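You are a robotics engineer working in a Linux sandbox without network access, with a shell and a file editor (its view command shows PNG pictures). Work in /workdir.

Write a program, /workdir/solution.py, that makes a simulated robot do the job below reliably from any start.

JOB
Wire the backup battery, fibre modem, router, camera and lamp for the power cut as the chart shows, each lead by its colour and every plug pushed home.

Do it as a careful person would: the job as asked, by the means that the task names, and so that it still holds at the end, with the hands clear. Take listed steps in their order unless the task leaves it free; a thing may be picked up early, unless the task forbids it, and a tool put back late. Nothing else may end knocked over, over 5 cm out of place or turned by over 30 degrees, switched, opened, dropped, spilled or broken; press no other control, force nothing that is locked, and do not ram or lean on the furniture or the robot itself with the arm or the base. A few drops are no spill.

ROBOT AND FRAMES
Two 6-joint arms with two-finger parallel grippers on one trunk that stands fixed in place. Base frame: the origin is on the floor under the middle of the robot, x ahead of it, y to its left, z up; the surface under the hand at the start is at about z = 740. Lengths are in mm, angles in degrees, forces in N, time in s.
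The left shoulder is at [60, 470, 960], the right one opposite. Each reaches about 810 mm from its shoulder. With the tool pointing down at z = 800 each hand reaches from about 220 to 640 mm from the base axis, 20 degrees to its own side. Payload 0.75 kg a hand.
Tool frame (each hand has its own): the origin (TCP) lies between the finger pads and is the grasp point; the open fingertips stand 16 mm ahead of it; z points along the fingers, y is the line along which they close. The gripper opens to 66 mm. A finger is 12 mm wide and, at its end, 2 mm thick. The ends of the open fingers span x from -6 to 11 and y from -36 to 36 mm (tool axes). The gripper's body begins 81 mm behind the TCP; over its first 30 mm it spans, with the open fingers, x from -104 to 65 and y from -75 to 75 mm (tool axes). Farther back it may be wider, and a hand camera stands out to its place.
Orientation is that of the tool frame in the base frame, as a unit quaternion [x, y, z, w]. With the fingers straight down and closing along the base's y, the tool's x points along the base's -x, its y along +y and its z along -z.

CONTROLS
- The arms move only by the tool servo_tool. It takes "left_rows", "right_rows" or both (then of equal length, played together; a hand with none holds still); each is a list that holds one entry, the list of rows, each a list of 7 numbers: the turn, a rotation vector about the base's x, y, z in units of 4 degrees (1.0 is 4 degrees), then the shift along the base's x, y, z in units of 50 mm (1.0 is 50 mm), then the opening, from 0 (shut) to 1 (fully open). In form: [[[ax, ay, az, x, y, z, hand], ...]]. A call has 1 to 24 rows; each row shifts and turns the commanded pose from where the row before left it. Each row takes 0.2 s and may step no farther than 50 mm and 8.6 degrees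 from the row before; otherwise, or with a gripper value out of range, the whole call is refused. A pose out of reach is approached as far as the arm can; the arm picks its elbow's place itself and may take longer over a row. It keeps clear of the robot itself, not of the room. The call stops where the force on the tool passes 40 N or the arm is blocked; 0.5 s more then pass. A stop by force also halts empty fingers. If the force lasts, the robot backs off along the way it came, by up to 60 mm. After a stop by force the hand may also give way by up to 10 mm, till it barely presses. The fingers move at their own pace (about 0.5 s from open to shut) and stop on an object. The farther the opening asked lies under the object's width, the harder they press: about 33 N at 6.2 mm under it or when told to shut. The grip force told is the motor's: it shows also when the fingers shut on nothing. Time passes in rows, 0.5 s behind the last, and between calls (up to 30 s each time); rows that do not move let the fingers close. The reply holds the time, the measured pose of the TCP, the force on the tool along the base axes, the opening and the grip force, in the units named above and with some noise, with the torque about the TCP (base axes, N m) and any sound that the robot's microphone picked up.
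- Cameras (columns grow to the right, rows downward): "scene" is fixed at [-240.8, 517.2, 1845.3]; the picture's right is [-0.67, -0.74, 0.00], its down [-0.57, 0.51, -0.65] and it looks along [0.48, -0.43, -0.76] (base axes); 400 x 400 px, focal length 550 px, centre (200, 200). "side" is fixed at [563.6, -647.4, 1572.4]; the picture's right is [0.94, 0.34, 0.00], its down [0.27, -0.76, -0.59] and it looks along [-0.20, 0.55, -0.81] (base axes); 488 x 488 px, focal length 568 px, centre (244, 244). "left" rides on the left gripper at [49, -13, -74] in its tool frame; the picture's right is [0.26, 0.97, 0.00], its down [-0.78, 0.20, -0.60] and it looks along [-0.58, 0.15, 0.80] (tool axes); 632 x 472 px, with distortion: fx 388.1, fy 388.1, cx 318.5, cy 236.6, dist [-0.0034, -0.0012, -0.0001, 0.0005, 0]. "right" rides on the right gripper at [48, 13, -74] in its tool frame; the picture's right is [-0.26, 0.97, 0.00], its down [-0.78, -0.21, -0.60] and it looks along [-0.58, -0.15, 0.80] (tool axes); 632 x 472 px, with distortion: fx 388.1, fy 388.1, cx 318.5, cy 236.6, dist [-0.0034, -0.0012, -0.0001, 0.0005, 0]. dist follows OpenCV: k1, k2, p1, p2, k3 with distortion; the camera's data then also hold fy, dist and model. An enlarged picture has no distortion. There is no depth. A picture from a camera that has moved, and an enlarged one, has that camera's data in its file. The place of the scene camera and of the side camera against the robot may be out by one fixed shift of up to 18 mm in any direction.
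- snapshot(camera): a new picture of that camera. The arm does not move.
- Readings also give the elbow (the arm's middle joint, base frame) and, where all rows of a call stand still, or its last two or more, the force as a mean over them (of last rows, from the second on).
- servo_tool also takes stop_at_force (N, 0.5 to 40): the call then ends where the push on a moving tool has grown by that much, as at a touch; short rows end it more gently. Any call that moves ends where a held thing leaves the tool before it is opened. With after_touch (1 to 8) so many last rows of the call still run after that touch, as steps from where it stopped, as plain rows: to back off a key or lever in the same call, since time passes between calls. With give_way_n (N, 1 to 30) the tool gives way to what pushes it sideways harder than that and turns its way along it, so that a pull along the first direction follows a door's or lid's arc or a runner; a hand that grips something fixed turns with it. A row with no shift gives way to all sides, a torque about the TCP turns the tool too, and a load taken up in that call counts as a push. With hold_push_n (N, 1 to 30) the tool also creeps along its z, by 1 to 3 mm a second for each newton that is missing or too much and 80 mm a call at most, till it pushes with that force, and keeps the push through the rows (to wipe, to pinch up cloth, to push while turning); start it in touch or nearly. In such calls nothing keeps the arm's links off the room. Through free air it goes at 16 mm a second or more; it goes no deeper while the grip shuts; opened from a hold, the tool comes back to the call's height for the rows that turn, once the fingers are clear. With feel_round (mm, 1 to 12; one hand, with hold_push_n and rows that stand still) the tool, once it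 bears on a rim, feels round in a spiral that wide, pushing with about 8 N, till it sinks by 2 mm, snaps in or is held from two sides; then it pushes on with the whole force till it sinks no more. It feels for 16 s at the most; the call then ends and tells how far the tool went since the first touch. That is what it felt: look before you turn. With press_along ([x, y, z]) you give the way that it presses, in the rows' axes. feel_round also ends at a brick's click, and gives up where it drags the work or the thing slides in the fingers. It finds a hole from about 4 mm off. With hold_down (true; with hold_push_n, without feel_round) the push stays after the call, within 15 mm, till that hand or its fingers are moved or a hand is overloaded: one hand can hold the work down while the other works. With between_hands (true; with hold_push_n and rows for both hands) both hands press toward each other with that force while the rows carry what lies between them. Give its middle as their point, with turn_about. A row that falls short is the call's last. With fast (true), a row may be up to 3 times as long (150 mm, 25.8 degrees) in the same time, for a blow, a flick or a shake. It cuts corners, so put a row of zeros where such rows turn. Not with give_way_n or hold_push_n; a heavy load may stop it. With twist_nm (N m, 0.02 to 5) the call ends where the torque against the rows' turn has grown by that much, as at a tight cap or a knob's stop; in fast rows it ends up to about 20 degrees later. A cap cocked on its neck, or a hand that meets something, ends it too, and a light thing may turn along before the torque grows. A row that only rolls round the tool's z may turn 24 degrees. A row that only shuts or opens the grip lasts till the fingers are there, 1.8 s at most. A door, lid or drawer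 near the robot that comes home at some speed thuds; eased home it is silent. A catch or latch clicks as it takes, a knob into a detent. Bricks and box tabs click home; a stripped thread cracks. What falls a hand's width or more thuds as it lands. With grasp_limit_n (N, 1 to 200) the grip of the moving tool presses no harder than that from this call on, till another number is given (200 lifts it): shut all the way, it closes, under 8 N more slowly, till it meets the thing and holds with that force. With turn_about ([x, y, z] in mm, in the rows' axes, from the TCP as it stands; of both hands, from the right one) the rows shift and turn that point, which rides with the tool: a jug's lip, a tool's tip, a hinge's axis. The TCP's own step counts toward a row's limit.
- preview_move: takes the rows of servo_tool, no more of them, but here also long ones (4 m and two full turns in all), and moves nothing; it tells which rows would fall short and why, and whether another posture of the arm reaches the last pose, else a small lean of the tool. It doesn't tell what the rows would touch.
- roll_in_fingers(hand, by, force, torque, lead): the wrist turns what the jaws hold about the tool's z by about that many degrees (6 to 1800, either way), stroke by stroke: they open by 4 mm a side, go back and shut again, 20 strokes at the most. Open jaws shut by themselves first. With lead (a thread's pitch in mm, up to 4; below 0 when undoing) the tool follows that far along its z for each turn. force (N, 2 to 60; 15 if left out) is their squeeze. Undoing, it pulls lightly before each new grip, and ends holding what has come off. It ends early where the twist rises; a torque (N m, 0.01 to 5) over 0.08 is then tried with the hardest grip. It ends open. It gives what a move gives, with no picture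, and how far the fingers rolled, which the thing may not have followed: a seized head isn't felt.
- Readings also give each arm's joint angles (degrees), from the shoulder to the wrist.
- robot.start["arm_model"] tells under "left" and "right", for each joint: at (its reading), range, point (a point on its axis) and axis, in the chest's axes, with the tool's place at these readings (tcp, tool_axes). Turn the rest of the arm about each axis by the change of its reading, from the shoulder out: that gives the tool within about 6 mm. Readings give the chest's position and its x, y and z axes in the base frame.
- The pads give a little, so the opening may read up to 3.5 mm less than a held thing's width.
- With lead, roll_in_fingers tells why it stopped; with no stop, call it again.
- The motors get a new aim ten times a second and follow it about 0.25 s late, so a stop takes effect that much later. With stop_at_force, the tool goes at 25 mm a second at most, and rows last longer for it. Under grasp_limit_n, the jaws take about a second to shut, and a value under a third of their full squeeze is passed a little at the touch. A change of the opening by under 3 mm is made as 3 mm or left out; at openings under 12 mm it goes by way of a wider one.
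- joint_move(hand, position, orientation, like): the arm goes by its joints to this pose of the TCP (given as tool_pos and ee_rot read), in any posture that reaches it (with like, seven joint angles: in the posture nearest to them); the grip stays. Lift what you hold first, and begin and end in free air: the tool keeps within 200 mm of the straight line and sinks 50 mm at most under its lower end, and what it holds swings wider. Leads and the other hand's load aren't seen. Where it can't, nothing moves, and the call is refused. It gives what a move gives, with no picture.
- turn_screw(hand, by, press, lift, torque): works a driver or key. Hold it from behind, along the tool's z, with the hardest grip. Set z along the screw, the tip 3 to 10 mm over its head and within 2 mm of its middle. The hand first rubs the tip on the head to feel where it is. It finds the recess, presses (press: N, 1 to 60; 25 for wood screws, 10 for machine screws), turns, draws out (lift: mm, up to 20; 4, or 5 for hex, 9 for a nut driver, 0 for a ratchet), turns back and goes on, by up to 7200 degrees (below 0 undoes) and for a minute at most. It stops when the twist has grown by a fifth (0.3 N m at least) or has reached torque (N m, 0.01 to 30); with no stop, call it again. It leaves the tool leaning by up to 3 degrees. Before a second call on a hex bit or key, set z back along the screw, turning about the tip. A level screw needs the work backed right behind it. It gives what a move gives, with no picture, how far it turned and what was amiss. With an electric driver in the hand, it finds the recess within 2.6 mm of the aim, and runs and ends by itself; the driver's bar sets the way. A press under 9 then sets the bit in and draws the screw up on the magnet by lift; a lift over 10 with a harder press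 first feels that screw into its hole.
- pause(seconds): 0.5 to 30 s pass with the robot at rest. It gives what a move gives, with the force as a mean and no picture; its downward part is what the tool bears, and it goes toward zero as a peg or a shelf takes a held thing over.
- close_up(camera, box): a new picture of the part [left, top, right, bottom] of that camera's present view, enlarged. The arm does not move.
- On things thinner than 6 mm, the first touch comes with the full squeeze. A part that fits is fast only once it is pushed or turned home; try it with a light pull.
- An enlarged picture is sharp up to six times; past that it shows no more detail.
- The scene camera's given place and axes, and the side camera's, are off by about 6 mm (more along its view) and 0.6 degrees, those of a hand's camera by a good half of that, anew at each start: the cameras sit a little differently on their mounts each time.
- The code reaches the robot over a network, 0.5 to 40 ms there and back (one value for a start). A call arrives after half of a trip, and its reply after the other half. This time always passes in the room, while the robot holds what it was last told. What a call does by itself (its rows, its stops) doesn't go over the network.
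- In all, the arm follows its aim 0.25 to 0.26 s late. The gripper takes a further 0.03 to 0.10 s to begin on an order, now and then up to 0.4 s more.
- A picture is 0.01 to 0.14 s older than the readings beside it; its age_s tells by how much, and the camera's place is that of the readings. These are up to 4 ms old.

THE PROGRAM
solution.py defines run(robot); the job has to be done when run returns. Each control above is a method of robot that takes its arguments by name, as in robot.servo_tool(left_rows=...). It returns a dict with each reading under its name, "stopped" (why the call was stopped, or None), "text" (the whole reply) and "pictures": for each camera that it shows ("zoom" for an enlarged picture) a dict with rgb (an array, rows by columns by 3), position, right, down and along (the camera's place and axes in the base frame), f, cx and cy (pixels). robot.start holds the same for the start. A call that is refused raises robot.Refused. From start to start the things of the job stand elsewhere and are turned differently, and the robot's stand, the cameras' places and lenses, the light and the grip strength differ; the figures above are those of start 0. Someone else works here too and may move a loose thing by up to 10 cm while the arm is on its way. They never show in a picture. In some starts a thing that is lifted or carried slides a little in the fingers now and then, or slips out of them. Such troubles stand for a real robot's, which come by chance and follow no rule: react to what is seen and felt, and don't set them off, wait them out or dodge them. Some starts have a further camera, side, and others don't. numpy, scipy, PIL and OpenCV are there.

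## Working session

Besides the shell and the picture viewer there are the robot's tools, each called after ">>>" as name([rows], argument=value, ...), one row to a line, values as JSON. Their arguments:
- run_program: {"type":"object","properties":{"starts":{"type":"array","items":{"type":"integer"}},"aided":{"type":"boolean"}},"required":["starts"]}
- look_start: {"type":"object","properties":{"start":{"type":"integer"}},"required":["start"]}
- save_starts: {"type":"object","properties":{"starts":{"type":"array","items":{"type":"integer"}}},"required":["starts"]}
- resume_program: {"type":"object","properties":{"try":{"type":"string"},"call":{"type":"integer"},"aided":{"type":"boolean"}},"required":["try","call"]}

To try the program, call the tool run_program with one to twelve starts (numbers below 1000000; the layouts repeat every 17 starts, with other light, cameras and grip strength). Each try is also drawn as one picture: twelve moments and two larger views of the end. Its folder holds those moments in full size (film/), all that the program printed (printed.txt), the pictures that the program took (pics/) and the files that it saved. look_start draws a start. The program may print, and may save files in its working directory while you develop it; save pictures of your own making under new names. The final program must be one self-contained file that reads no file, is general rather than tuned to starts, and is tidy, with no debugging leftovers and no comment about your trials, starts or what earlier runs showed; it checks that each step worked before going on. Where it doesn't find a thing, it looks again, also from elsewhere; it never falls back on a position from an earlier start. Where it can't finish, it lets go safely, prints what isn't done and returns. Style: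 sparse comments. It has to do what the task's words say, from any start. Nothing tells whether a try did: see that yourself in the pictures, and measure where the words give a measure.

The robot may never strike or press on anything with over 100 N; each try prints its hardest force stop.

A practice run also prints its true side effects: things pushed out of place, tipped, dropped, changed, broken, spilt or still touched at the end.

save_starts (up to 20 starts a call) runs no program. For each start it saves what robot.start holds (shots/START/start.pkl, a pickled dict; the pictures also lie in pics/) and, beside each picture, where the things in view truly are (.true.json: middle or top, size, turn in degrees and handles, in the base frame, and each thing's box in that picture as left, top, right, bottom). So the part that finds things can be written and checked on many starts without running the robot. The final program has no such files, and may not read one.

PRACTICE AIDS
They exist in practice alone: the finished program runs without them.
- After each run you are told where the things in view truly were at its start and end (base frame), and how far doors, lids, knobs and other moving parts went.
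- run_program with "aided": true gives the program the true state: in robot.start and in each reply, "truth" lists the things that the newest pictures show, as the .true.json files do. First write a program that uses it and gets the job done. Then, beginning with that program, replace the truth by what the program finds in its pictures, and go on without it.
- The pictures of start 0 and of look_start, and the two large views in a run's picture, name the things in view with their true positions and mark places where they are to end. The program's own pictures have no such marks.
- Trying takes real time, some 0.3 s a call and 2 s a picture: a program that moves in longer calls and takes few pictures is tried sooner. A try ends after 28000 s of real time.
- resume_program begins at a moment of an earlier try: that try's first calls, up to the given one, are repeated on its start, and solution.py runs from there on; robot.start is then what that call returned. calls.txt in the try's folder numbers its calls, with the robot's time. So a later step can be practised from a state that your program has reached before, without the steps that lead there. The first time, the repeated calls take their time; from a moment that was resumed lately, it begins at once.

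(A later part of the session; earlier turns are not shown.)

View /workdir/v/scene0.png

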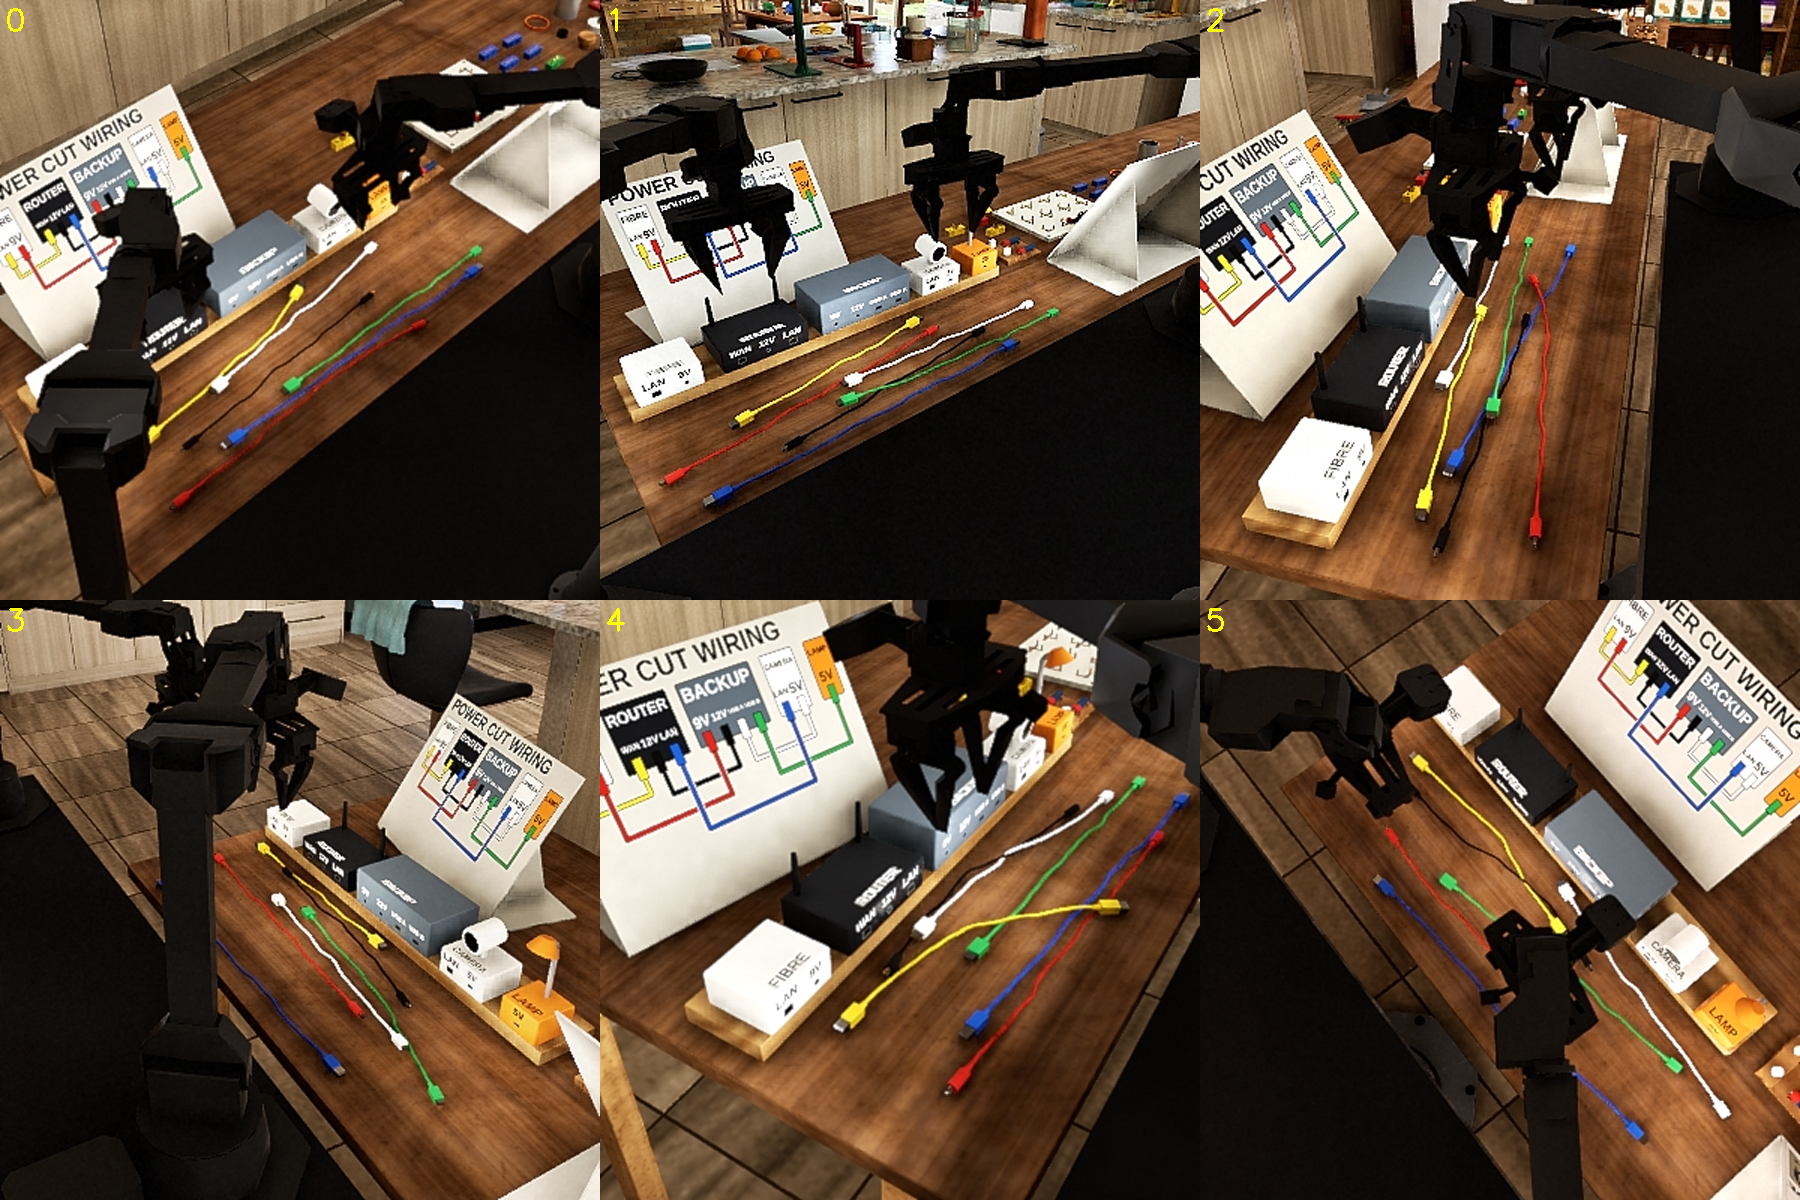

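View /workdir/v/scene1.png

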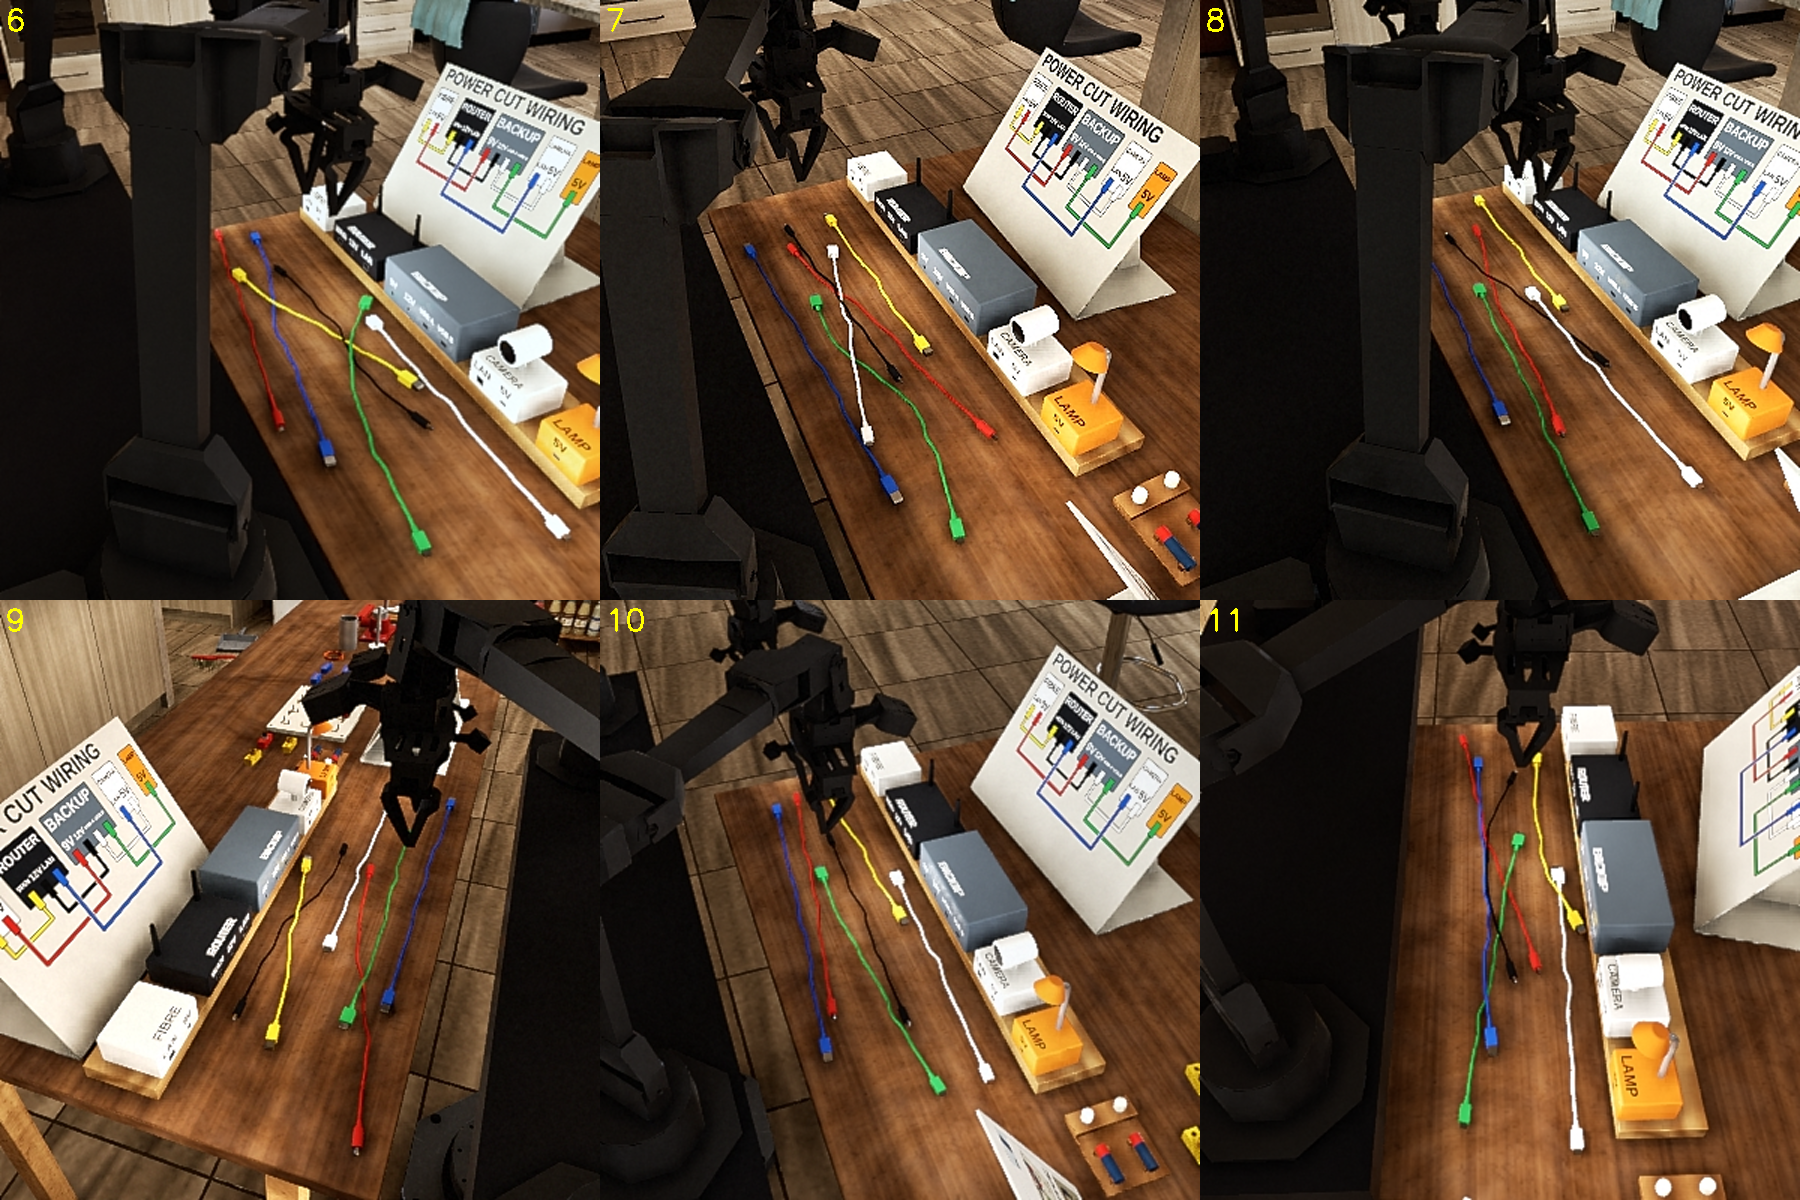

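View /workdir/v/scene2.png

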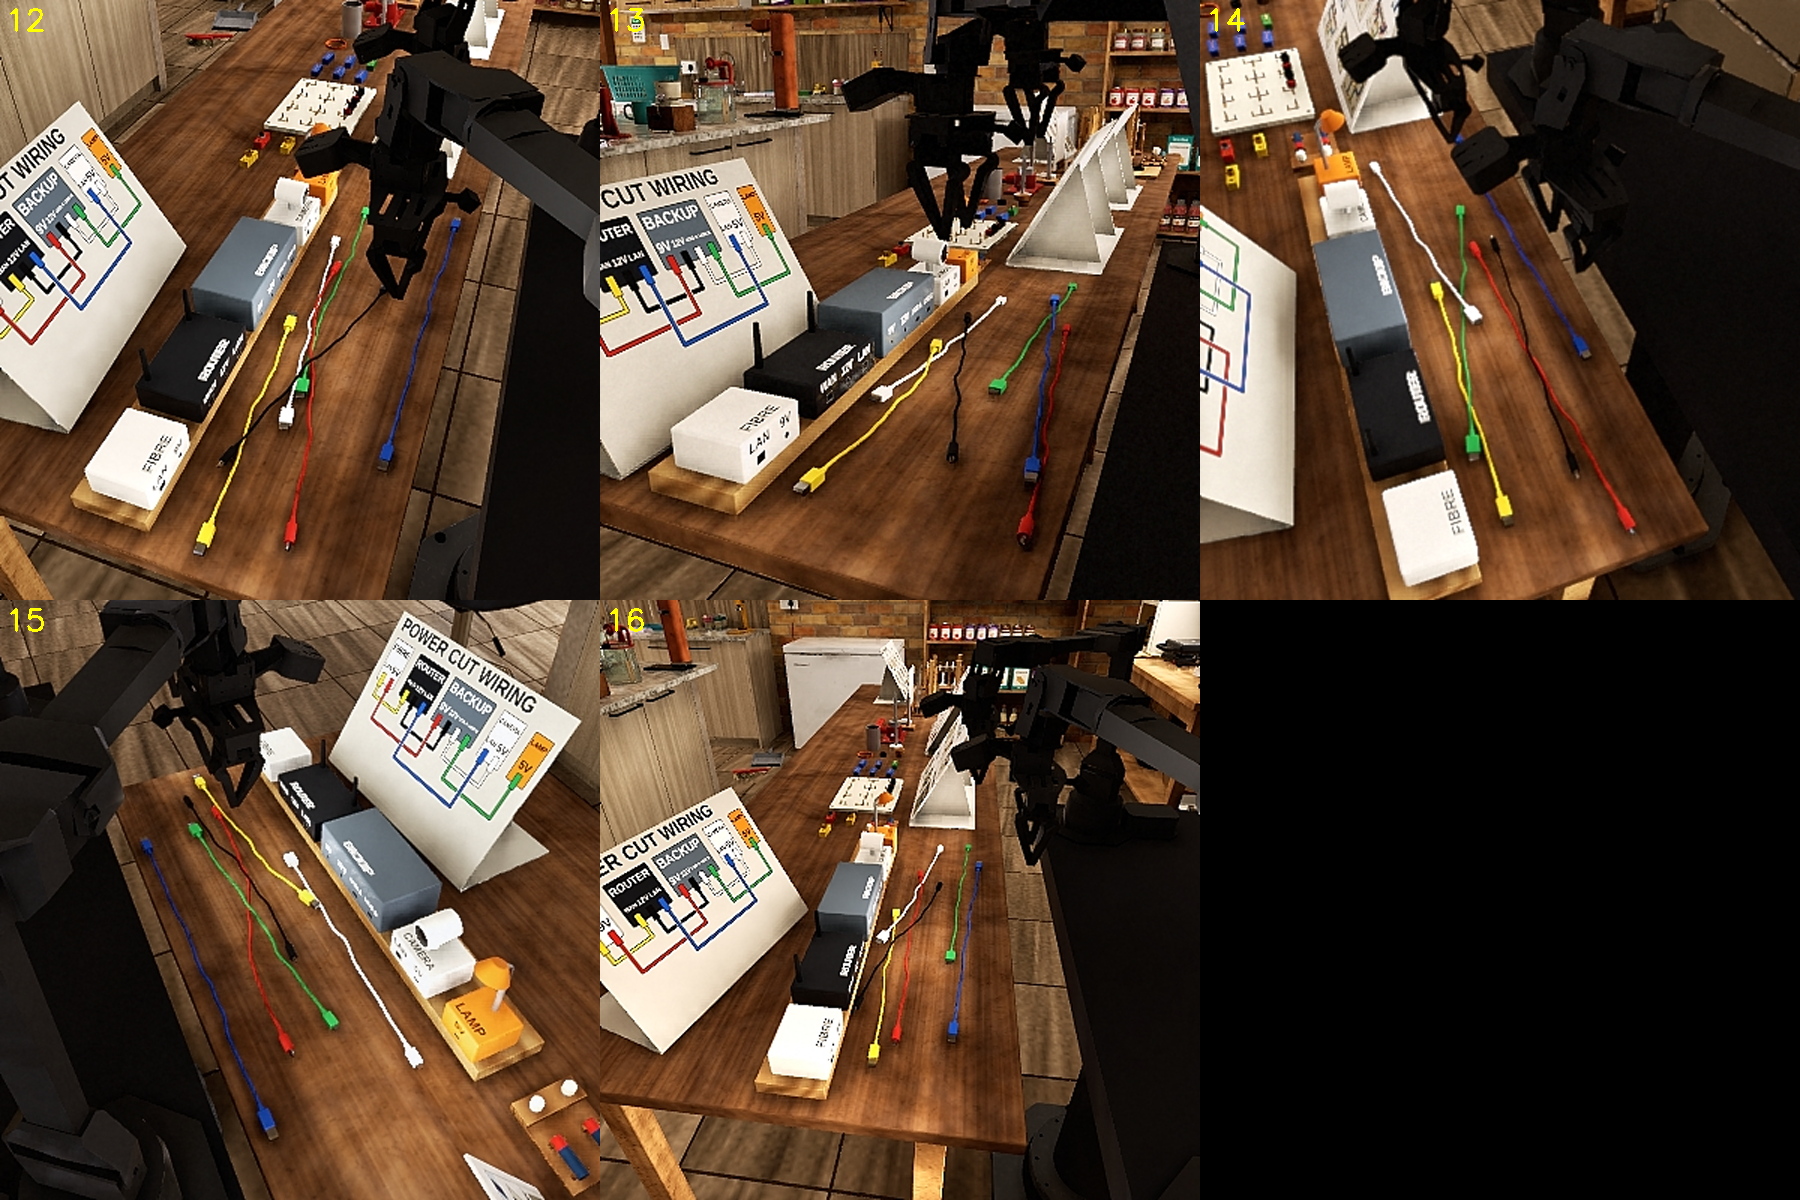

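```bash
cd /workdir; cat > tr.py <<'E'
import json,glob,numpy as np
for s in range(17):
    seen={}
    for f in glob.glob(f'shots/{s}/pics/*.true.json'):
        for t in json.load(open(f))['things']:
            seen[(t['name'],tuple(t['centre']))]=t
    print('--',s, set(k[0] for k in seen if 'plug' not in k[0] and 'lead' not in k[0]))
    print('  '+'; '.join(f"{k[0].split()[0]} {[int(x) for x in k[1]]} y{int(t['yaw'])} t{t.get('tilt')}" for k,t in sorted(seen.items()) if 'plug' in k[0]))
E
python3 tr.py
cat > montage2.py <<'E'
import pickle,numpy as np,cv2
S={s:pickle.load(open(f'shots/{s}/start.pkl','rb')) for s in range(17)}
for k,ss in enumerate([[1,2,3],[4,5,6],[7,8,9]]):
    rows=[np.hstack([S[s]['pictures'][c]['rgb'][::-1,::-1,::-1] for c in ['left','right']]) for s in ss]
    cv2.imwrite(f'v/hand{k}.png',np.vstack(rows))
E
python3 montage2.py
```

```text
-- 0 set()
  black [346, 189, 746] y4 t90; black [372, -216, 746] y-176 t90; green [318, -447, 744] y180 t90; green [322, 4, 745] y0 t90; red [269, -238, 746] y169 t90; red [280, 257, 746] y1 t90; white [401, 89, 745] y8 t90; white [454, -309, 744] y-171 t90; yellow [397, 228, 746] y7 t90; yellow [463, -135, 746] y-160 t90
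-- 1 set()
  black [308, 165, 746] y7 t90; black [355, -239, 746] y-173 t90; green [319, -399, 744] y179 t90; green [341, 50, 745] y-8 t88; red [349, 323, 746] y7 t90; red [411, -170, 746] y-173 t90; white [370, -382, 744] y179 t90; white [379, 20, 745] y-1 t90; yellow [397, 203, 746] y9 t90; yellow [454, -162, 746] y-171 t90
-- 2 set()
  black [375, -104, 746] y-177 t89; black [381, 303, 746] y-1 t90; green [377, 98, 749] y7 t90; green [421, -351, 744] y-176 t90; red [286, 265, 746] y8 t90; red [385, -220, 746] y-154 t89; white [457, 58, 745] y-3 t90; white [466, -344, 744] y-177 t90; yellow [415, 263, 746] y7 t90; yellow [449, -106, 748] y-177 t90
-- 3 set()
  black [467, -273, 746] y168 t90; black [503, 131, 746] y-5 t90; green [389, -448, 744] y164 t90; green [466, -5, 745] y-5 t90; red [394, -259, 746] y177 t90; red [417, 238, 746] y-3 t90; white [409, -343, 744] y175 t90; white [443, 58, 745] y-5 t90; yellow [509, 236, 746] y2 t90; yellow [518, -134, 746] y179 t90
-- 4 set()
  black [413, -242, 746] y170 t90; black [457, 157, 746] y4 t93; green [360, -367, 744] y176 t90; green [390, 83, 745] y-4 t90; red [288, -239, 746] y177 t90; red [317, 258, 746] y-3 t90; white [387, -304, 744] y172 t90; white [458, 88, 748] y0 t93; yellow [289, -65, 748] y130 t84; yellow [450, 247, 746] y-2 t90
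-- 5 set()
  black [433, 321, 746] y2 t90; black [471, -79, 746] y170 t90; green [381, 157, 745] y12 t90; green [471, -284, 744] y-170 t90; red [302, -207, 746] y151 t89; red [356, 278, 746] y-3 t90; white [484, -377, 744] y174 t90; white [520, 23, 745] y-9 t90; yellow [472, -13, 746] y176 t90; yellow [472, 354, 746] y7 t90
-- 6 set()
  black [378, 115, 746] y10 t90; black [403, -288, 746] y-165 t90; green [308, -439, 744] y171 t90; green [466, -28, 745] y-42 t90; red [238, -213, 746] y170 t90; red [320, 277, 746] y-10 t90; white [451, -482, 744] y180 t90; white [452, -81, 745] y0 t90; yellow [309, 133, 746] y10 t89; yellow [430, -215, 746] y-165 t90
-- 7 set()
  black [333, 227, 746] y4 t90; black [361, -178, 746] y-176 t90; green [312, 16, 745] y-6 t90; green [327, -423, 744] y165 t90; red [322, 167, 746] y8 t90; red [427, -318, 746] y-167 t90; white [285, -258, 744] y167 t90; white [383, 131, 745] y-16 t90; yellow [415, 225, 746] y1 t90; yellow [422, -144, 746] y-179 t90
-- 8 set()
  black [324, 195, 746] y6 t90; black [418, -199, 746] y-169 t90; green [273, -424, 744] y174 t90; green [317, 25, 745] y-6 t90; red [304, -286, 746] y170 t90; red [380, 204, 746] y-8 t90; white [394, -17, 745] y1 t88; white [415, -419, 744] y-176 t90; yellow [424, -58, 746] y179 t90; yellow [428, 312, 746] y-1 t90
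-- 9 set()
  black [468, -171, 746] y-175 t90; black [503, 231, 746] y1 t90; green [357, 195, 745] y-2 t88; green [364, -255, 744] y-179 t90; red [299, 359, 746] y11 t90; red [406, -125, 746] y-174 t90; white [422, 65, 745] y0 t90; white [424, -336, 744] y-180 t90; yellow [443, 257, 746] y8 t90; yellow [518, -105, 746] y-169 t90
-- 10 set()
  black [420, -346, 746] y179 t90; black [429, 61, 746] y-2 t90; green [390, -19, 745] y0 t90; green [423, -469, 744] y-172 t90; red [326, -298, 746] y171 t90; red [403, 193, 746] y-9 t90; white [493, -473, 744] y178 t90; white [507, -71, 745] y-2 t90; yellow [459, 215, 746] y4 t90; yellow [482, -154, 746] y-176 t90
-- 11 set()
  black [329, -291, 746] y-168 t90; black [345, 105, 746] y-19 t90; green [267, -490, 744] y173 t90; green [349, -47, 745] y-14 t89; red [261, 209, 746] y11 t90; red [362, -278, 746] y-169 t90; white [396, -523, 744] y179 t90; white [407, -122, 745] y1 t90; yellow [392, 154, 746] y-5 t90; yellow [425, -210, 747] y-160 t86
-- 12 set()
  black [382, -127, 746] y169 t90; black [495, 262, 746] y-15 t90; green [443, 120, 745] y10 t90; green [471, -329, 744] y-176 t90; red [382, 337, 746] y11 t90; red [475, -149, 746] y176 t89; white [445, 178, 745] y9 t90; white [498, -220, 744] y-172 t90; yellow [474, 373, 746] y5 t90; yellow [504, 4, 746] y-175 t90
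-- 13 set()
  black [340, 65, 746] y16 t90; black [449, -327, 746] y-165 t89; green [321, -555, 744] y-178 t90; green [338, -105, 745] y-2 t90; red [238, 163, 746] y4 t90; red [291, -332, 746] y-174 t90; white [423, -430, 744] y177 t90; white [467, -31, 745] y-10 t90; yellow [452, 169, 746] y-5 t90; yellow [456, -199, 746] y-171 t90
-- 14 set()
  black [305, -167, 746] y177 t90; black [336, 238, 746] y-4 t90; green [337, -264, 744] y165 t90; green [450, 172, 745] y-13 t88; red [303, 328, 746] y4 t90; red [341, -168, 746] y-176 t90; white [385, -37, 745] y14 t89; white [453, -433, 744] y-171 t90; yellow [424, -102, 746] y178 t90; yellow [439, 268, 746] y-2 t90
-- 15 set()
  black [338, 211, 746] y2 t90; black [367, -193, 746] y175 t90; green [325, 129, 745] y5 t90; green [367, -319, 744] y-173 t90; red [300, -329, 746] y-180 t90; red [375, 159, 746] y0 t90; white [440, -414, 744] y179 t90; white [448, -12, 745] y-1 t90; yellow [377, 259, 746] y5 t90; yellow [435, -106, 746] y-164 t90
-- 16 set()
  black [417, -286, 746] y169 t90; black [532, 102, 746] y-9 t90; green [352, -490, 744] y177 t90; green [379, -40, 745] y-3 t90; red [457, 164, 746] y0 t90; red [465, -332, 746] y-172 t90; white [426, -473, 744] y170 t90; white [518, -83, 746] y-23 t85; yellow [487, 206, 746] y1 t90; yellow [503, -164, 746] y-177 t90
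```

View /workdir/v/hand0.png

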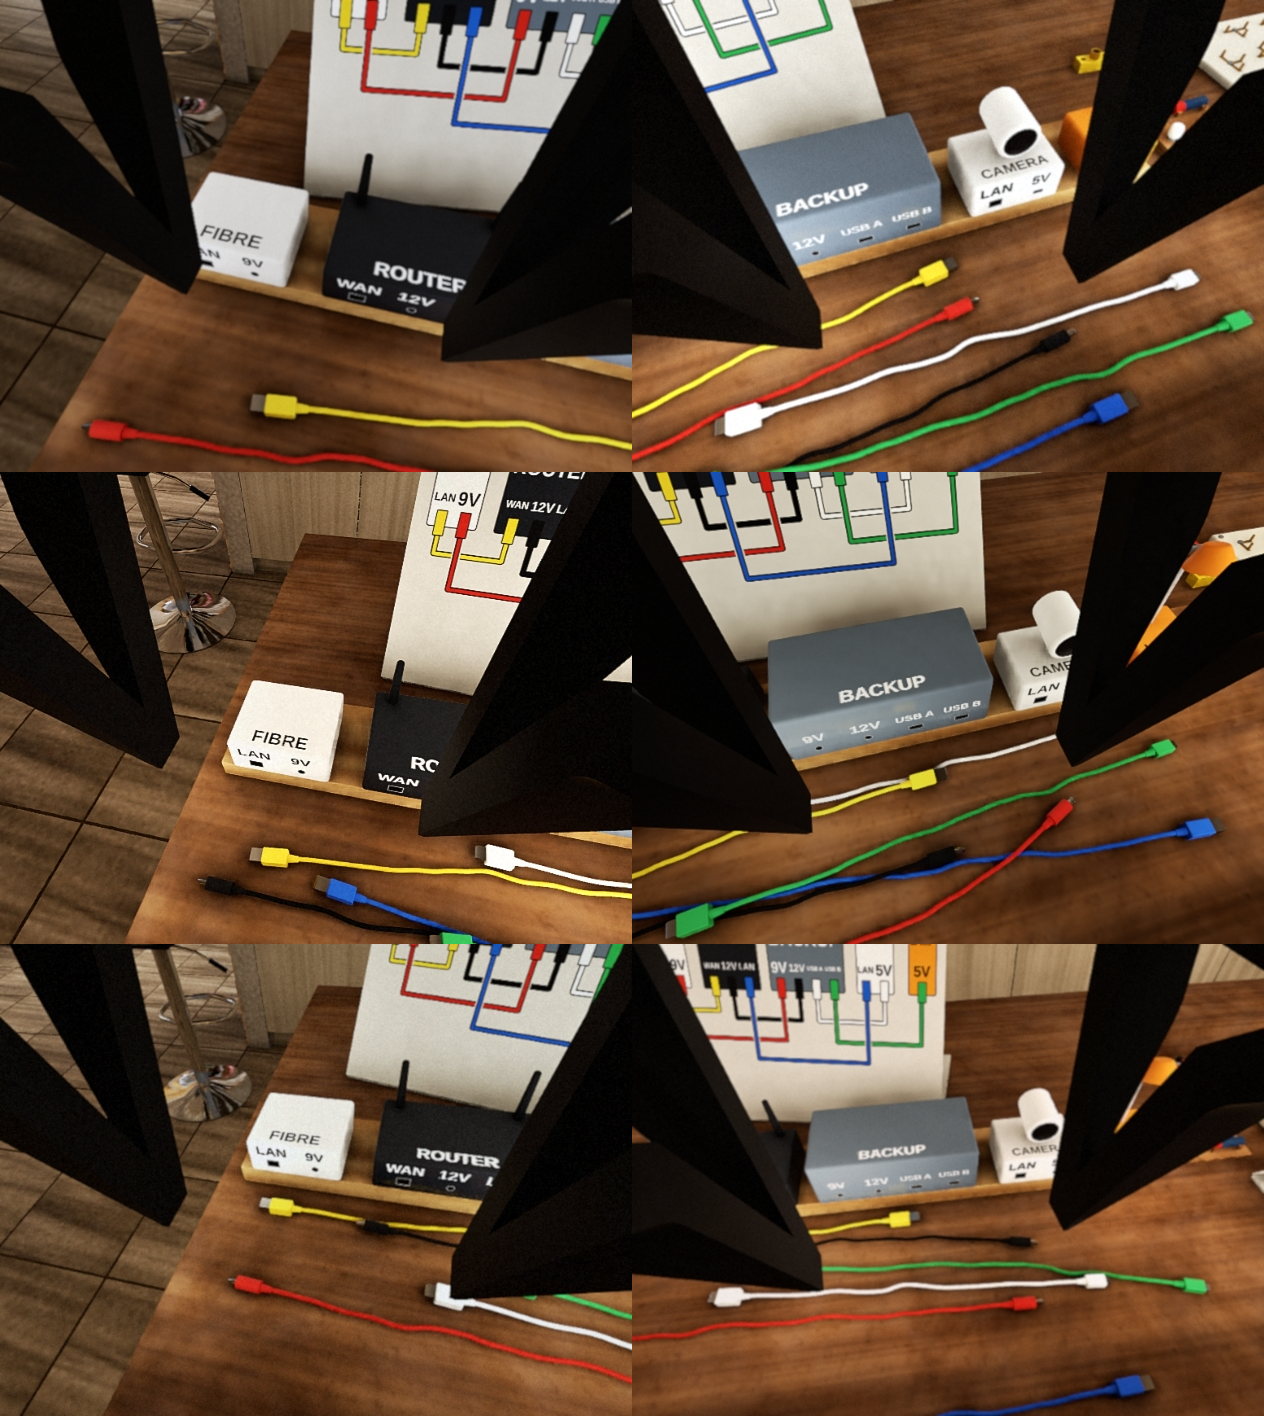

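```bash
cd /workdir; cat > solution.py <<'E'
import numpy as np, pickle, time
from scipy.spatial.transform import Rotation as Rot

def run(robot):
    st = robot.start
    print({k: v for k, v in st.items() if k not in ('pictures', 'arm_model', 'text')})
    last = [st]
    pics = []
    def rd(h):
        return np.array(last[0][h + '_tool_pos']), Rot.from_quat(last[0][h + '_ee_rot'])
    def move(h, p, R, g=1.0):
        p0, R0 = rd(h)
        d = np.array(p) - p0; w = (R * R0.inv()).as_rotvec(degrees=True)
        n = int(max(1, np.ceil(np.linalg.norm(d) / 25), np.ceil(np.linalg.norm(w) / 6)))
        n = min(n, 22)
        rows = [list(w / n / 4) + list(d / n / 50) + [g]] * n + [[0] * 6 + [g]] * 2
        t = time.time()
        r = robot.servo_tool(**{h + '_rows': [rows]})
        last[0] = r
        p1, R1 = rd(h)
        print('move', h, p, 'err', np.round(p1 - p, 1), np.round((R1 * R.inv()).as_rotvec(degrees=True), 1), r['stopped'], r[h + '_wrist_force'], r[h + '_joint angles'], list(r['pictures']), r['clock'])
        return r
    def ori(yaw, pitch):
        return Rot.from_euler('z', yaw, degrees=True) * Rot.from_euler('y', -pitch, degrees=True) * Rot.from_quat([0, 1, 0, 0])
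    def snap(h):
        r = robot.snapshot(camera=h)
        pics.append(r['pictures'][h])
        return r
    r = move('left', [400, 230, 850], ori(0, 0)); print(r['text'])
    r = snap('left'); print(r['text']); print(r.keys()); print(r.get('truth'))
    move('left', [400, 230, 850], ori(0, 0))
    move('left', [400, 230, 850], ori(0, 0))
    move('left', [420, 230, 800], ori(0, 15)); snap('left')
    r = robot.close_up(camera='left', box=[200, 100, 440, 280]); print(r['text']); print({k: v for k, v in r['pictures']['zoom'].items() if k != 'rgb'}, r['pictures']['zoom']['rgb'].shape)
    move('left', [420, 130, 800], ori(0, 15)); snap('left')
    move('left', [430, 30, 800], ori(0, 15)); snap('left')
    move('left', [420, 130, 800], ori(0, 15), 0.2); snap('left')
    move('left', [400, 230, 790], ori(-90, 0), 0.5); snap('left')
    move('left', [380, 250, 950], ori(0, 0))
    move('right', [420, -100, 850], ori(0, 0)); snap('right')
    move('right', [440, -100, 800], ori(0, 15)); snap('right')
    move('right', [450, -230, 800], ori(0, 15)); snap('right')
    move('right', [450, -330, 800], ori(0, 15)); snap('right')
    move('right', [450, -330, 800], ori(0, 15), 0.0); snap('right')
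    robot.snapshot(camera='side')
    robot.close_up(camera='side', box=[200, 280, 400, 480])
    robot.close_up(camera='scene', box=[180, 80, 320, 220])
    pickle.dump(pics, open('explore.pkl', 'wb'))
E
```

```text
(no output)
```

>>> run_program(starts=[0], aided=true)

```text
start 0: the program ran to its end; ended at 30 s after 29 calls; force stops 0; side effects: none; picture: runs/002_start0/film.png
truly, at the start (base frame, mm): yellow lead middle [422.0, 44.0, 743.0]; yellow plug middle [397.0, 228.0, 746.0], turned 7.0 degrees; yellow plug middle [463.0, -135.0, 746.0], turned -160.0 degrees; white lead middle [426.0, -112.0, 743.0]; white plug middle [401.0, 89.0, 745.0], turned 8.0 degrees; white plug middle [454.0, -309.0, 744.0], turned -171.0 degrees; black lead middle [361.0, -13.0, 743.0]; black plug middle [346.0, 189.0, 746.0], turned 4.0 degrees; black plug middle [372.0, -216.0, 746.0], turned -176.0 degrees; green lead middle [321.0, -222.0, 743.0]; green plug middle [322.0, 4.0, 745.0], turned 0.0 degrees; green plug middle [318.0, -447.0, 744.0], turned 180.0 degrees; red lead middle [286.0, 9.0, 743.0]; red plug middle [280.0, 257.0, 746.0], turned 1.0 degrees; red plug middle [269.0, -238.0, 746.0], turned 169.0 degrees; blue lead middle [299.0, -136.0, 743.0]
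truly, at the end (base frame, mm): yellow lead middle [422.0, 44.0, 743.0]; yellow plug middle [397.0, 228.0, 746.0], turned 7.0 degrees; yellow plug middle [463.0, -135.0, 746.0], turned -160.0 degrees; white lead middle [426.0, -112.0, 743.0]; white plug middle [401.0, 89.0, 745.0], turned 8.0 degrees; white plug middle [454.0, -309.0, 744.0], turned -171.0 degrees; black lead middle [361.0, -13.0, 743.0]; black plug middle [346.0, 189.0, 746.0], turned 4.0 degrees; black plug middle [372.0, -216.0, 746.0], turned -176.0 degrees; green lead middle [321.0, -222.0, 743.0]; green plug middle [322.0, 4.0, 745.0], turned 0.0 degrees; green plug middle [318.0, -447.0, 744.0], turned 180.0 degrees; red lead middle [286.0, 9.0, 743.0]; red plug middle [280.0, 257.0, 746.0], turned 1.0 degrees; red plug middle [269.0, -238.0, 746.0], turned 169.0 degrees; blue lead middle [299.0, -136.0, 743.0]
plug', 'centre': [280.0, 257.0, 746.0], 'size': [12.0, 12.0, 44.0], 'yaw': 1.0, 'tilt': 90, 'foot_top_z': [739.0, 753.0]}, {'name': 'red plug', 'centre': [269.0, -238.0, 746.0], 'size': [12.0, 12.0, 44.0], 'yaw': 169.0, 'tilt': 90, 'foot_top_z': [739.0, 753.0]}, {'name': 'blue lead', 'centre': [299.0, -136.0, 743.0], 'corners': [[306.0, 112.0, 746.0], [289.0, -384.0, 746.0], [289.0, -384.0, 746.0], [306.0, 112.0, 746.0]], 'top_z': 746.0}]
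move left [400, 230, 850] err [-1.8  0.8  0. ] [-0.1  0.2  0.1] None [-1.1, -0.2, 1.6] [35.2, 21.6, 0.0, 102.3, 0.2, 56.3, 35.1] [] 3.5
move left [400, 230, 850] err [-1.   2.1 -3.5] [ 0.5  0.3 -0.1] None [-5.3, 3.1, 1.1] [35.1, 22.1, 0.0, 102.2, -0.1, 56.2, 35.1] [] 4.6
move left [420, 230, 800] err [5.  0.9 3.7] [-0.3 -0.5 -0.2] None [1.6, 0.3, 2.6] [37.3, 24.7, 0.0, 110.1, -16.4, 33.7, 49.8] [] 6.2
2.62 times; it has an f, cx and cy of its own
{'position': array([359.2, 217.8, 862.6]), 'right': array([-0.2434,  0.9671, -0.0741]), 'down': array([0.5886, 0.208 , 0.7812]), 'along': array([ 0.7709,  0.1465, -0.6199]), 'f': 1017.6, 'cx': 312.1, 'cy': 358.4, 'age_s': 0.041} (472, 632, 3)
move left [420, 130, 800] err [-5.1  2.1 -5.8] [ 0.6  0.2 -0.3] None [-5.2, 5.6, 2.6] [48.2, 34.7, 0.0, 93.4, -16.5, 43.5, 59.0] [] 8.2
move left [430, 30, 800] err [ 2.1  0.8 -3.4] [0.6 0.3 0.2] None [-5.6, 7.6, 2.0] [53.9, 50.3, 0.0, 62.4, -14.1, 59.7, 60.3] [] 10.1
move left [420, 130, 800] err [-0.9 -1.4 -4.4] [0.2 0.6 0.3] None [6.0, -6.9, -4.7] [47.8, 35.4, 0.0, 91.8, -15.4, 44.3, 58.2] [] 11.9
move left [400, 230, 790] err [-1.7 -3.6  3.5] [-0.8  3.2  0.3] None [5.3, -4.7, -5.2] [34.6, 29.5, 0.0, 102.0, 3.1, 50.8, -57.1] [] 16.0
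move left [380, 250, 950] err [ 2.8  2.2 -3.1] [ 2.7  1.  -0.6] None [1.0, -0.1, -3.0] [34.9, 10.7, 0.0, 98.3, -1.7, 73.5, 34.8] [] 20.0
move right [420, -100, 850] err [-5.4 -5.  -1.1] [-0.1  0.3  0. ] None [-7.8, -6.8, 0.8] [45.8, 37.9, 0.0, 73.9, 0.1, 68.5, 45.7] [] 22.7
move right [440, -100, 800] err [4.8 0.5 2.4] [ 0.5 -0.5 -0.1] None [1.4, 0.4, 3.5] [48.1, 40.3, 0.0, 80.9, -14.8, 49.0, 57.0] [] 24.3
move right [450, -230, 800] err [-3.7  1.4 -8.6] [-0.6  0.7  0.3] None [6.2, 5.7, -4.9] [35.8, 29.3, 0.0, 104.5, -15.0, 35.8, 46.8] [] 26.4
move right [450, -330, 800] err [1.3 2.1 2.5] [ 0.7  0.1 -0.4] None [6.5, 3.9, -4.3] [22.4, 21.6, 0.0, 116.1, -10.6, 28.8, 31.5] [] 28.4
move right [450, -330, 800] err [0.6 0.5 1.9] [0.1 0.1 0.4] None [5.0, 3.2, -1.0] [22.4, 21.5, 0.0, 116.3, -11.5, 28.7, 31.5] [] 29.6
```

```bash
cd /workdir; ls -R runs/002_start0 | head -80; cut -c1-400 runs/002_start0/printed.txt | head -50; cat runs/002_start0/calls.txt | cut -c1-200
```

```text
runs/002_start0:
calls.txt
explore.pkl
film
film.png
pics
printed.txt
solution.py

runs/002_start0/film:
00_0s.png
01_0s.png
02_6s.png
03_6s.png
04_12s.png
05_12s.png
06_20s.png
07_20s.png
08_26s.png
09_26s.png
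10_30s.png
11_30s.png

runs/002_start0/pics:
000_left.json
000_left.png
000_right.json
000_right.png
000_scene.json
000_scene.png
000_side.json
000_side.png
002_left.json
002_left.png
007_left.json
007_left.png
008_zoom.json
008_zoom.png
010_left.json
010_left.png
012_left.json
012_left.png
015_left.json
015_left.png
017_left.json
017_left.png
021_right.json
021_right.png
023_right.json
023_right.png
026_right.json
026_right.png
028_right.json
028_right.png
030_right.json
030_right.png
031_side.json
031_side.png
032_zoom.json
032_zoom.png
033_zoom.json
033_zoom.png
{'stopped': None, 'clock': 0.0, 'left_tool_pos': [378.7, 175.3, 999.1], 'left_ee_rot': [0.002, 1.0, 0.007, -0.008], 'left_wrist_force': [-0.2, 0.4, -0.2], 'left_moment': [0.04, -0.03, -0.03], 'left_gripper_width': 65.9, 'left_grasp_force': 0.0, 'left_joint angles': [42.7, 16.1, 0.0, 80.3, 0.1, 85.0, 42.4], 'left_elbow': [163.0, 375.1, 1231.9], 'right_tool_pos': [315.7, -158.5, 1032.0], 'right_ee_r
move left [400, 230, 850] err [-1.2 -1.2  6. ] [-0.5 -0.5  0. ] None [1.1, -1.6, 2.1] [35.4, 20.8, 0.0, 102.3, 0.2, 56.3, 35.2] [] 2.4
clock: 2.4
left_tool_pos: [398.8, 228.8, 856.0]
left_ee_rot: [0.0, 1.0, -0.004, 0.004]
left_wrist_force: [1.1, -1.6, 2.1]
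left_mean force: [0.39, -1.04, 2.42]
left_moment: [0.11, 0.06, 0.07]
left_gripper_width: 65.9
left_grasp_force: 0.0
left_joint angles: [35.4, 20.8, 0.0, 102.3, 0.2, 56.3, 35.2]
left_elbow: [192.0, 376.2, 1218.9]
right_tool_pos: [315.8, -158.4, 1032.0]
right_ee_rot: [-0.002, 1.0, -0.007, -0.006]
right_wrist_force: [-1.7, -1.5, -1.1]
right_mean force: [-1.19, -1.28, -0.78]
right_moment: [0.09, -0.06, 0.03]
right_gripper_width: 65.9
right_grasp_force: 0.0
right_joint angles: [50.6, 9.3, 0.0, 83.5, 0.1, 88.3, 50.4]
right_elbow: [128.1, -386.9, 1245.9]
left joints allow a turn about the tool's z of: [210.0, -140.0]
chest position: [-0.0, 0.0, 960.0]
chest axes: [[1.0, 0.0, 0.0], [0.0, 1.0, 0.0], [0.0, 0.0, 1.0]]
taken
dict_keys(['stopped', 'text', 'taken', 'truth', 'pictures'])
[{'name': 'yellow lead', 'centre': [422.0, 44.0, 743.0], 'corners': [[399.0, 206.0, 746.0], [399.0, 206.0, 746.0], [456.0, -115.0, 746.0], [456.0, -115.0, 746.0]], 'top_z': 746.0}, {'name': 'yellow plug', 'centre': [397.0, 228.0, 746.0], 'size': [14.0, 12.0, 47.0], 'yaw': 7.0, 'tilt': 90, 'foot_top_z': [740.0, 752.0]}, {'name': 'yellow plug', 'centre': [463.0, -135.0, 746.0], 'size': [14.0, 12.0, 
move left [400, 230, 850] err [-1.8  0.8  0. ] [-0.1  0.2  0.1] None [-1.1, -0.2, 1.6] [35.2, 21.6, 0.0, 102.3, 0.2, 56.3, 35.1] [] 3.5
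move left [400, 230, 850] err [-1.   2.1 -3.5] [ 0.5  0.3 -0.1] None [-5.3, 3.1, 1.1] [35.1, 22.1, 0.0, 102.2, -0.1, 56.2, 35.1] [] 4.6
move left [420, 230, 800] err [5.  0.9 3.7] [-0.3 -0.5 -0.2] None [1.6, 0.3, 2.6] [37.3, 24.7, 0.0, 110.1, -16.4, 33.7, 49.8] [] 6.2
2.62 times; it has an f, cx and cy of its own
{'position': array([359.2, 217.8, 862.6]), 'right': array([-0.2434,  0.9671, -0.0741]), 'down': array([0.5886, 0.208 , 0.7812]), 'along': array([ 0.7709,  0.1465, -0.6199]), 'f': 1017.6, 'cx': 312.1, 'cy': 358.4, 'age_s': 0.041} (472, 632, 3)
move left [420, 130, 800] err [-5.1  2.1 -5.8] [ 0.6  0.2 -0.3] None [-5.2, 5.6, 2.6] [48.2, 34.7, 0.0, 93.4, -16.5, 43.5, 59.0] [] 8.2
move left [430, 30, 800] err [ 2.1  0.8 -3.4] [0.6 0.3 0.2] None [-5.6, 7.6, 2.0] [53.9, 50.3, 0.0, 62.4, -14.1, 59.7, 60.3] [] 10.1
move left [420, 130, 800] err [-0.9 -1.4 -4.4] [0.2 0.6 0.3] None [6.0, -6.9, -4.7] [47.8, 35.4, 0.0, 91.8, -15.4, 44.3, 58.2] [] 11.9
move left [400, 230, 790] err [-1.7 -3.6  3.5] [-0.8  3.2  0.3] None [5.3, -4.7, -5.2] [34.6, 29.5, 0.0, 102.0, 3.1, 50.8, -57.1] [] 16.0
move left [380, 250, 950] err [ 2.8  2.2 -3.1] [ 2.7  1.  -0.6] None [1.0, -0.1, -3.0] [34.9, 10.7, 0.0, 98.3, -1.7, 73.5, 34.8] [] 20.0
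move right [420, -100, 850] err [-5.4 -5.  -1.1] [-0.1  0.3  0. ] None [-7.8, -6.8, 0.8] [45.8, 37.9, 0.0, 73.9, 0.1, 68.5, 45.7] [] 22.7
move right [440, -100, 800] err [4.8 0.5 2.4] [ 0.5 -0.5 -0.1] None [1.4, 0.4, 3.5] [48.1, 40.3, 0.0, 80.9, -14.8, 49.0, 57.0] [] 24.3
move right [450, -230, 800] err [-3.7  1.4 -8.6] [-0.6  0.7  0.3] None [6.2, 5.7, -4.9] [35.8, 29.3, 0.0, 104.5, -15.0, 35.8, 46.8] [] 26.4
move right [450, -330, 800] err [1.3 2.1 2.5] [ 0.7  0.1 -0.4] None [6.5, 3.9, -4.3] [22.4, 21.6, 0.0, 116.1, -10.6, 28.8, 31.5] [] 28.4
move right [450, -330, 800] err [0.6 0.5 1.9] [0.1 0.1 0.4] None [5.0, 3.2, -1.0] [22.4, 21.5, 0.0, 116.3, -11.5, 28.7, 31.5] [] 29.6
1 2.4 s servo_tool
2 2.4 s snapshot
3 3.5 s servo_tool
4 4.6 s servo_tool
5 6.2 s servo_tool
6 6.2 s snapshot
7 6.2 s close_up
8 8.2 s servo_tool
9 8.2 s snapshot
10 10.1 s servo_tool
11 10.2 s snapshot
12 11.9 s servo_tool
13 11.9 s snapshot
14 16.0 s servo_tool
15 16.1 s snapshot
16 20.0 s servo_tool
17 22.7 s servo_tool
18 22.8 s snapshot
19 24.3 s servo_tool
20 24.3 s snapshot
21 26.4 s servo_tool
22 26.5 s snapshot
23 28.4 s servo_tool
24 28.4 s snapshot
25 29.6 s servo_tool
26 29.6 s snapshot
27 29.6 s snapshot
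28 29.7 s close_up
29 29.7 s close_up
```

```bash
cd /workdir; cat > m.py <<'E'
import sys,cv2,numpy as np
# montage: m.py out cols scale files...   (hand pictures are turned upright)
out,cols,sc=sys.argv[1],int(sys.argv[2]),float(sys.argv[3])
ims=[]
for f in sys.argv[4:]:
    im=cv2.imread(f)
    if im.shape[:2]==(472,632): im=im[::-1,::-1]
    im=cv2.resize(im,None,fx=sc,fy=sc,interpolation=cv2.INTER_CUBIC if sc>1 else cv2.INTER_AREA)
    cv2.putText(im,f.split('/')[-1][:-4],(5,16),0,.55,(0,255,255),1); ims.append(im)
H=max(i.shape[0] for i in ims);W=max(i.shape[1] for i in ims)
ims=[cv2.copyMakeBorder(i,0,H-i.shape[0],0,W-i.shape[1],0) for i in ims]
while len(ims)%cols: ims.append(np.zeros_like(ims[0]))
cv2.imwrite(out,np.vstack([np.hstack(ims[i:i+cols]) for i in range(0,len(ims),cols)]))
E
P=runs/002_start0/pics; python3 m.py v/a.png 2 1 $P/002_left.png $P/007_left.png $P/008_zoom.png $P/010_left.png $P/015_left.png $P/017_left.png;  python3 m.py v/b.png 2 1 $P/023_right.png $P/026_right.png $P/028_right.png $P/030_right.png $P/032_zoom.png $P/033_zoom.png
```

```text
(no output)
```

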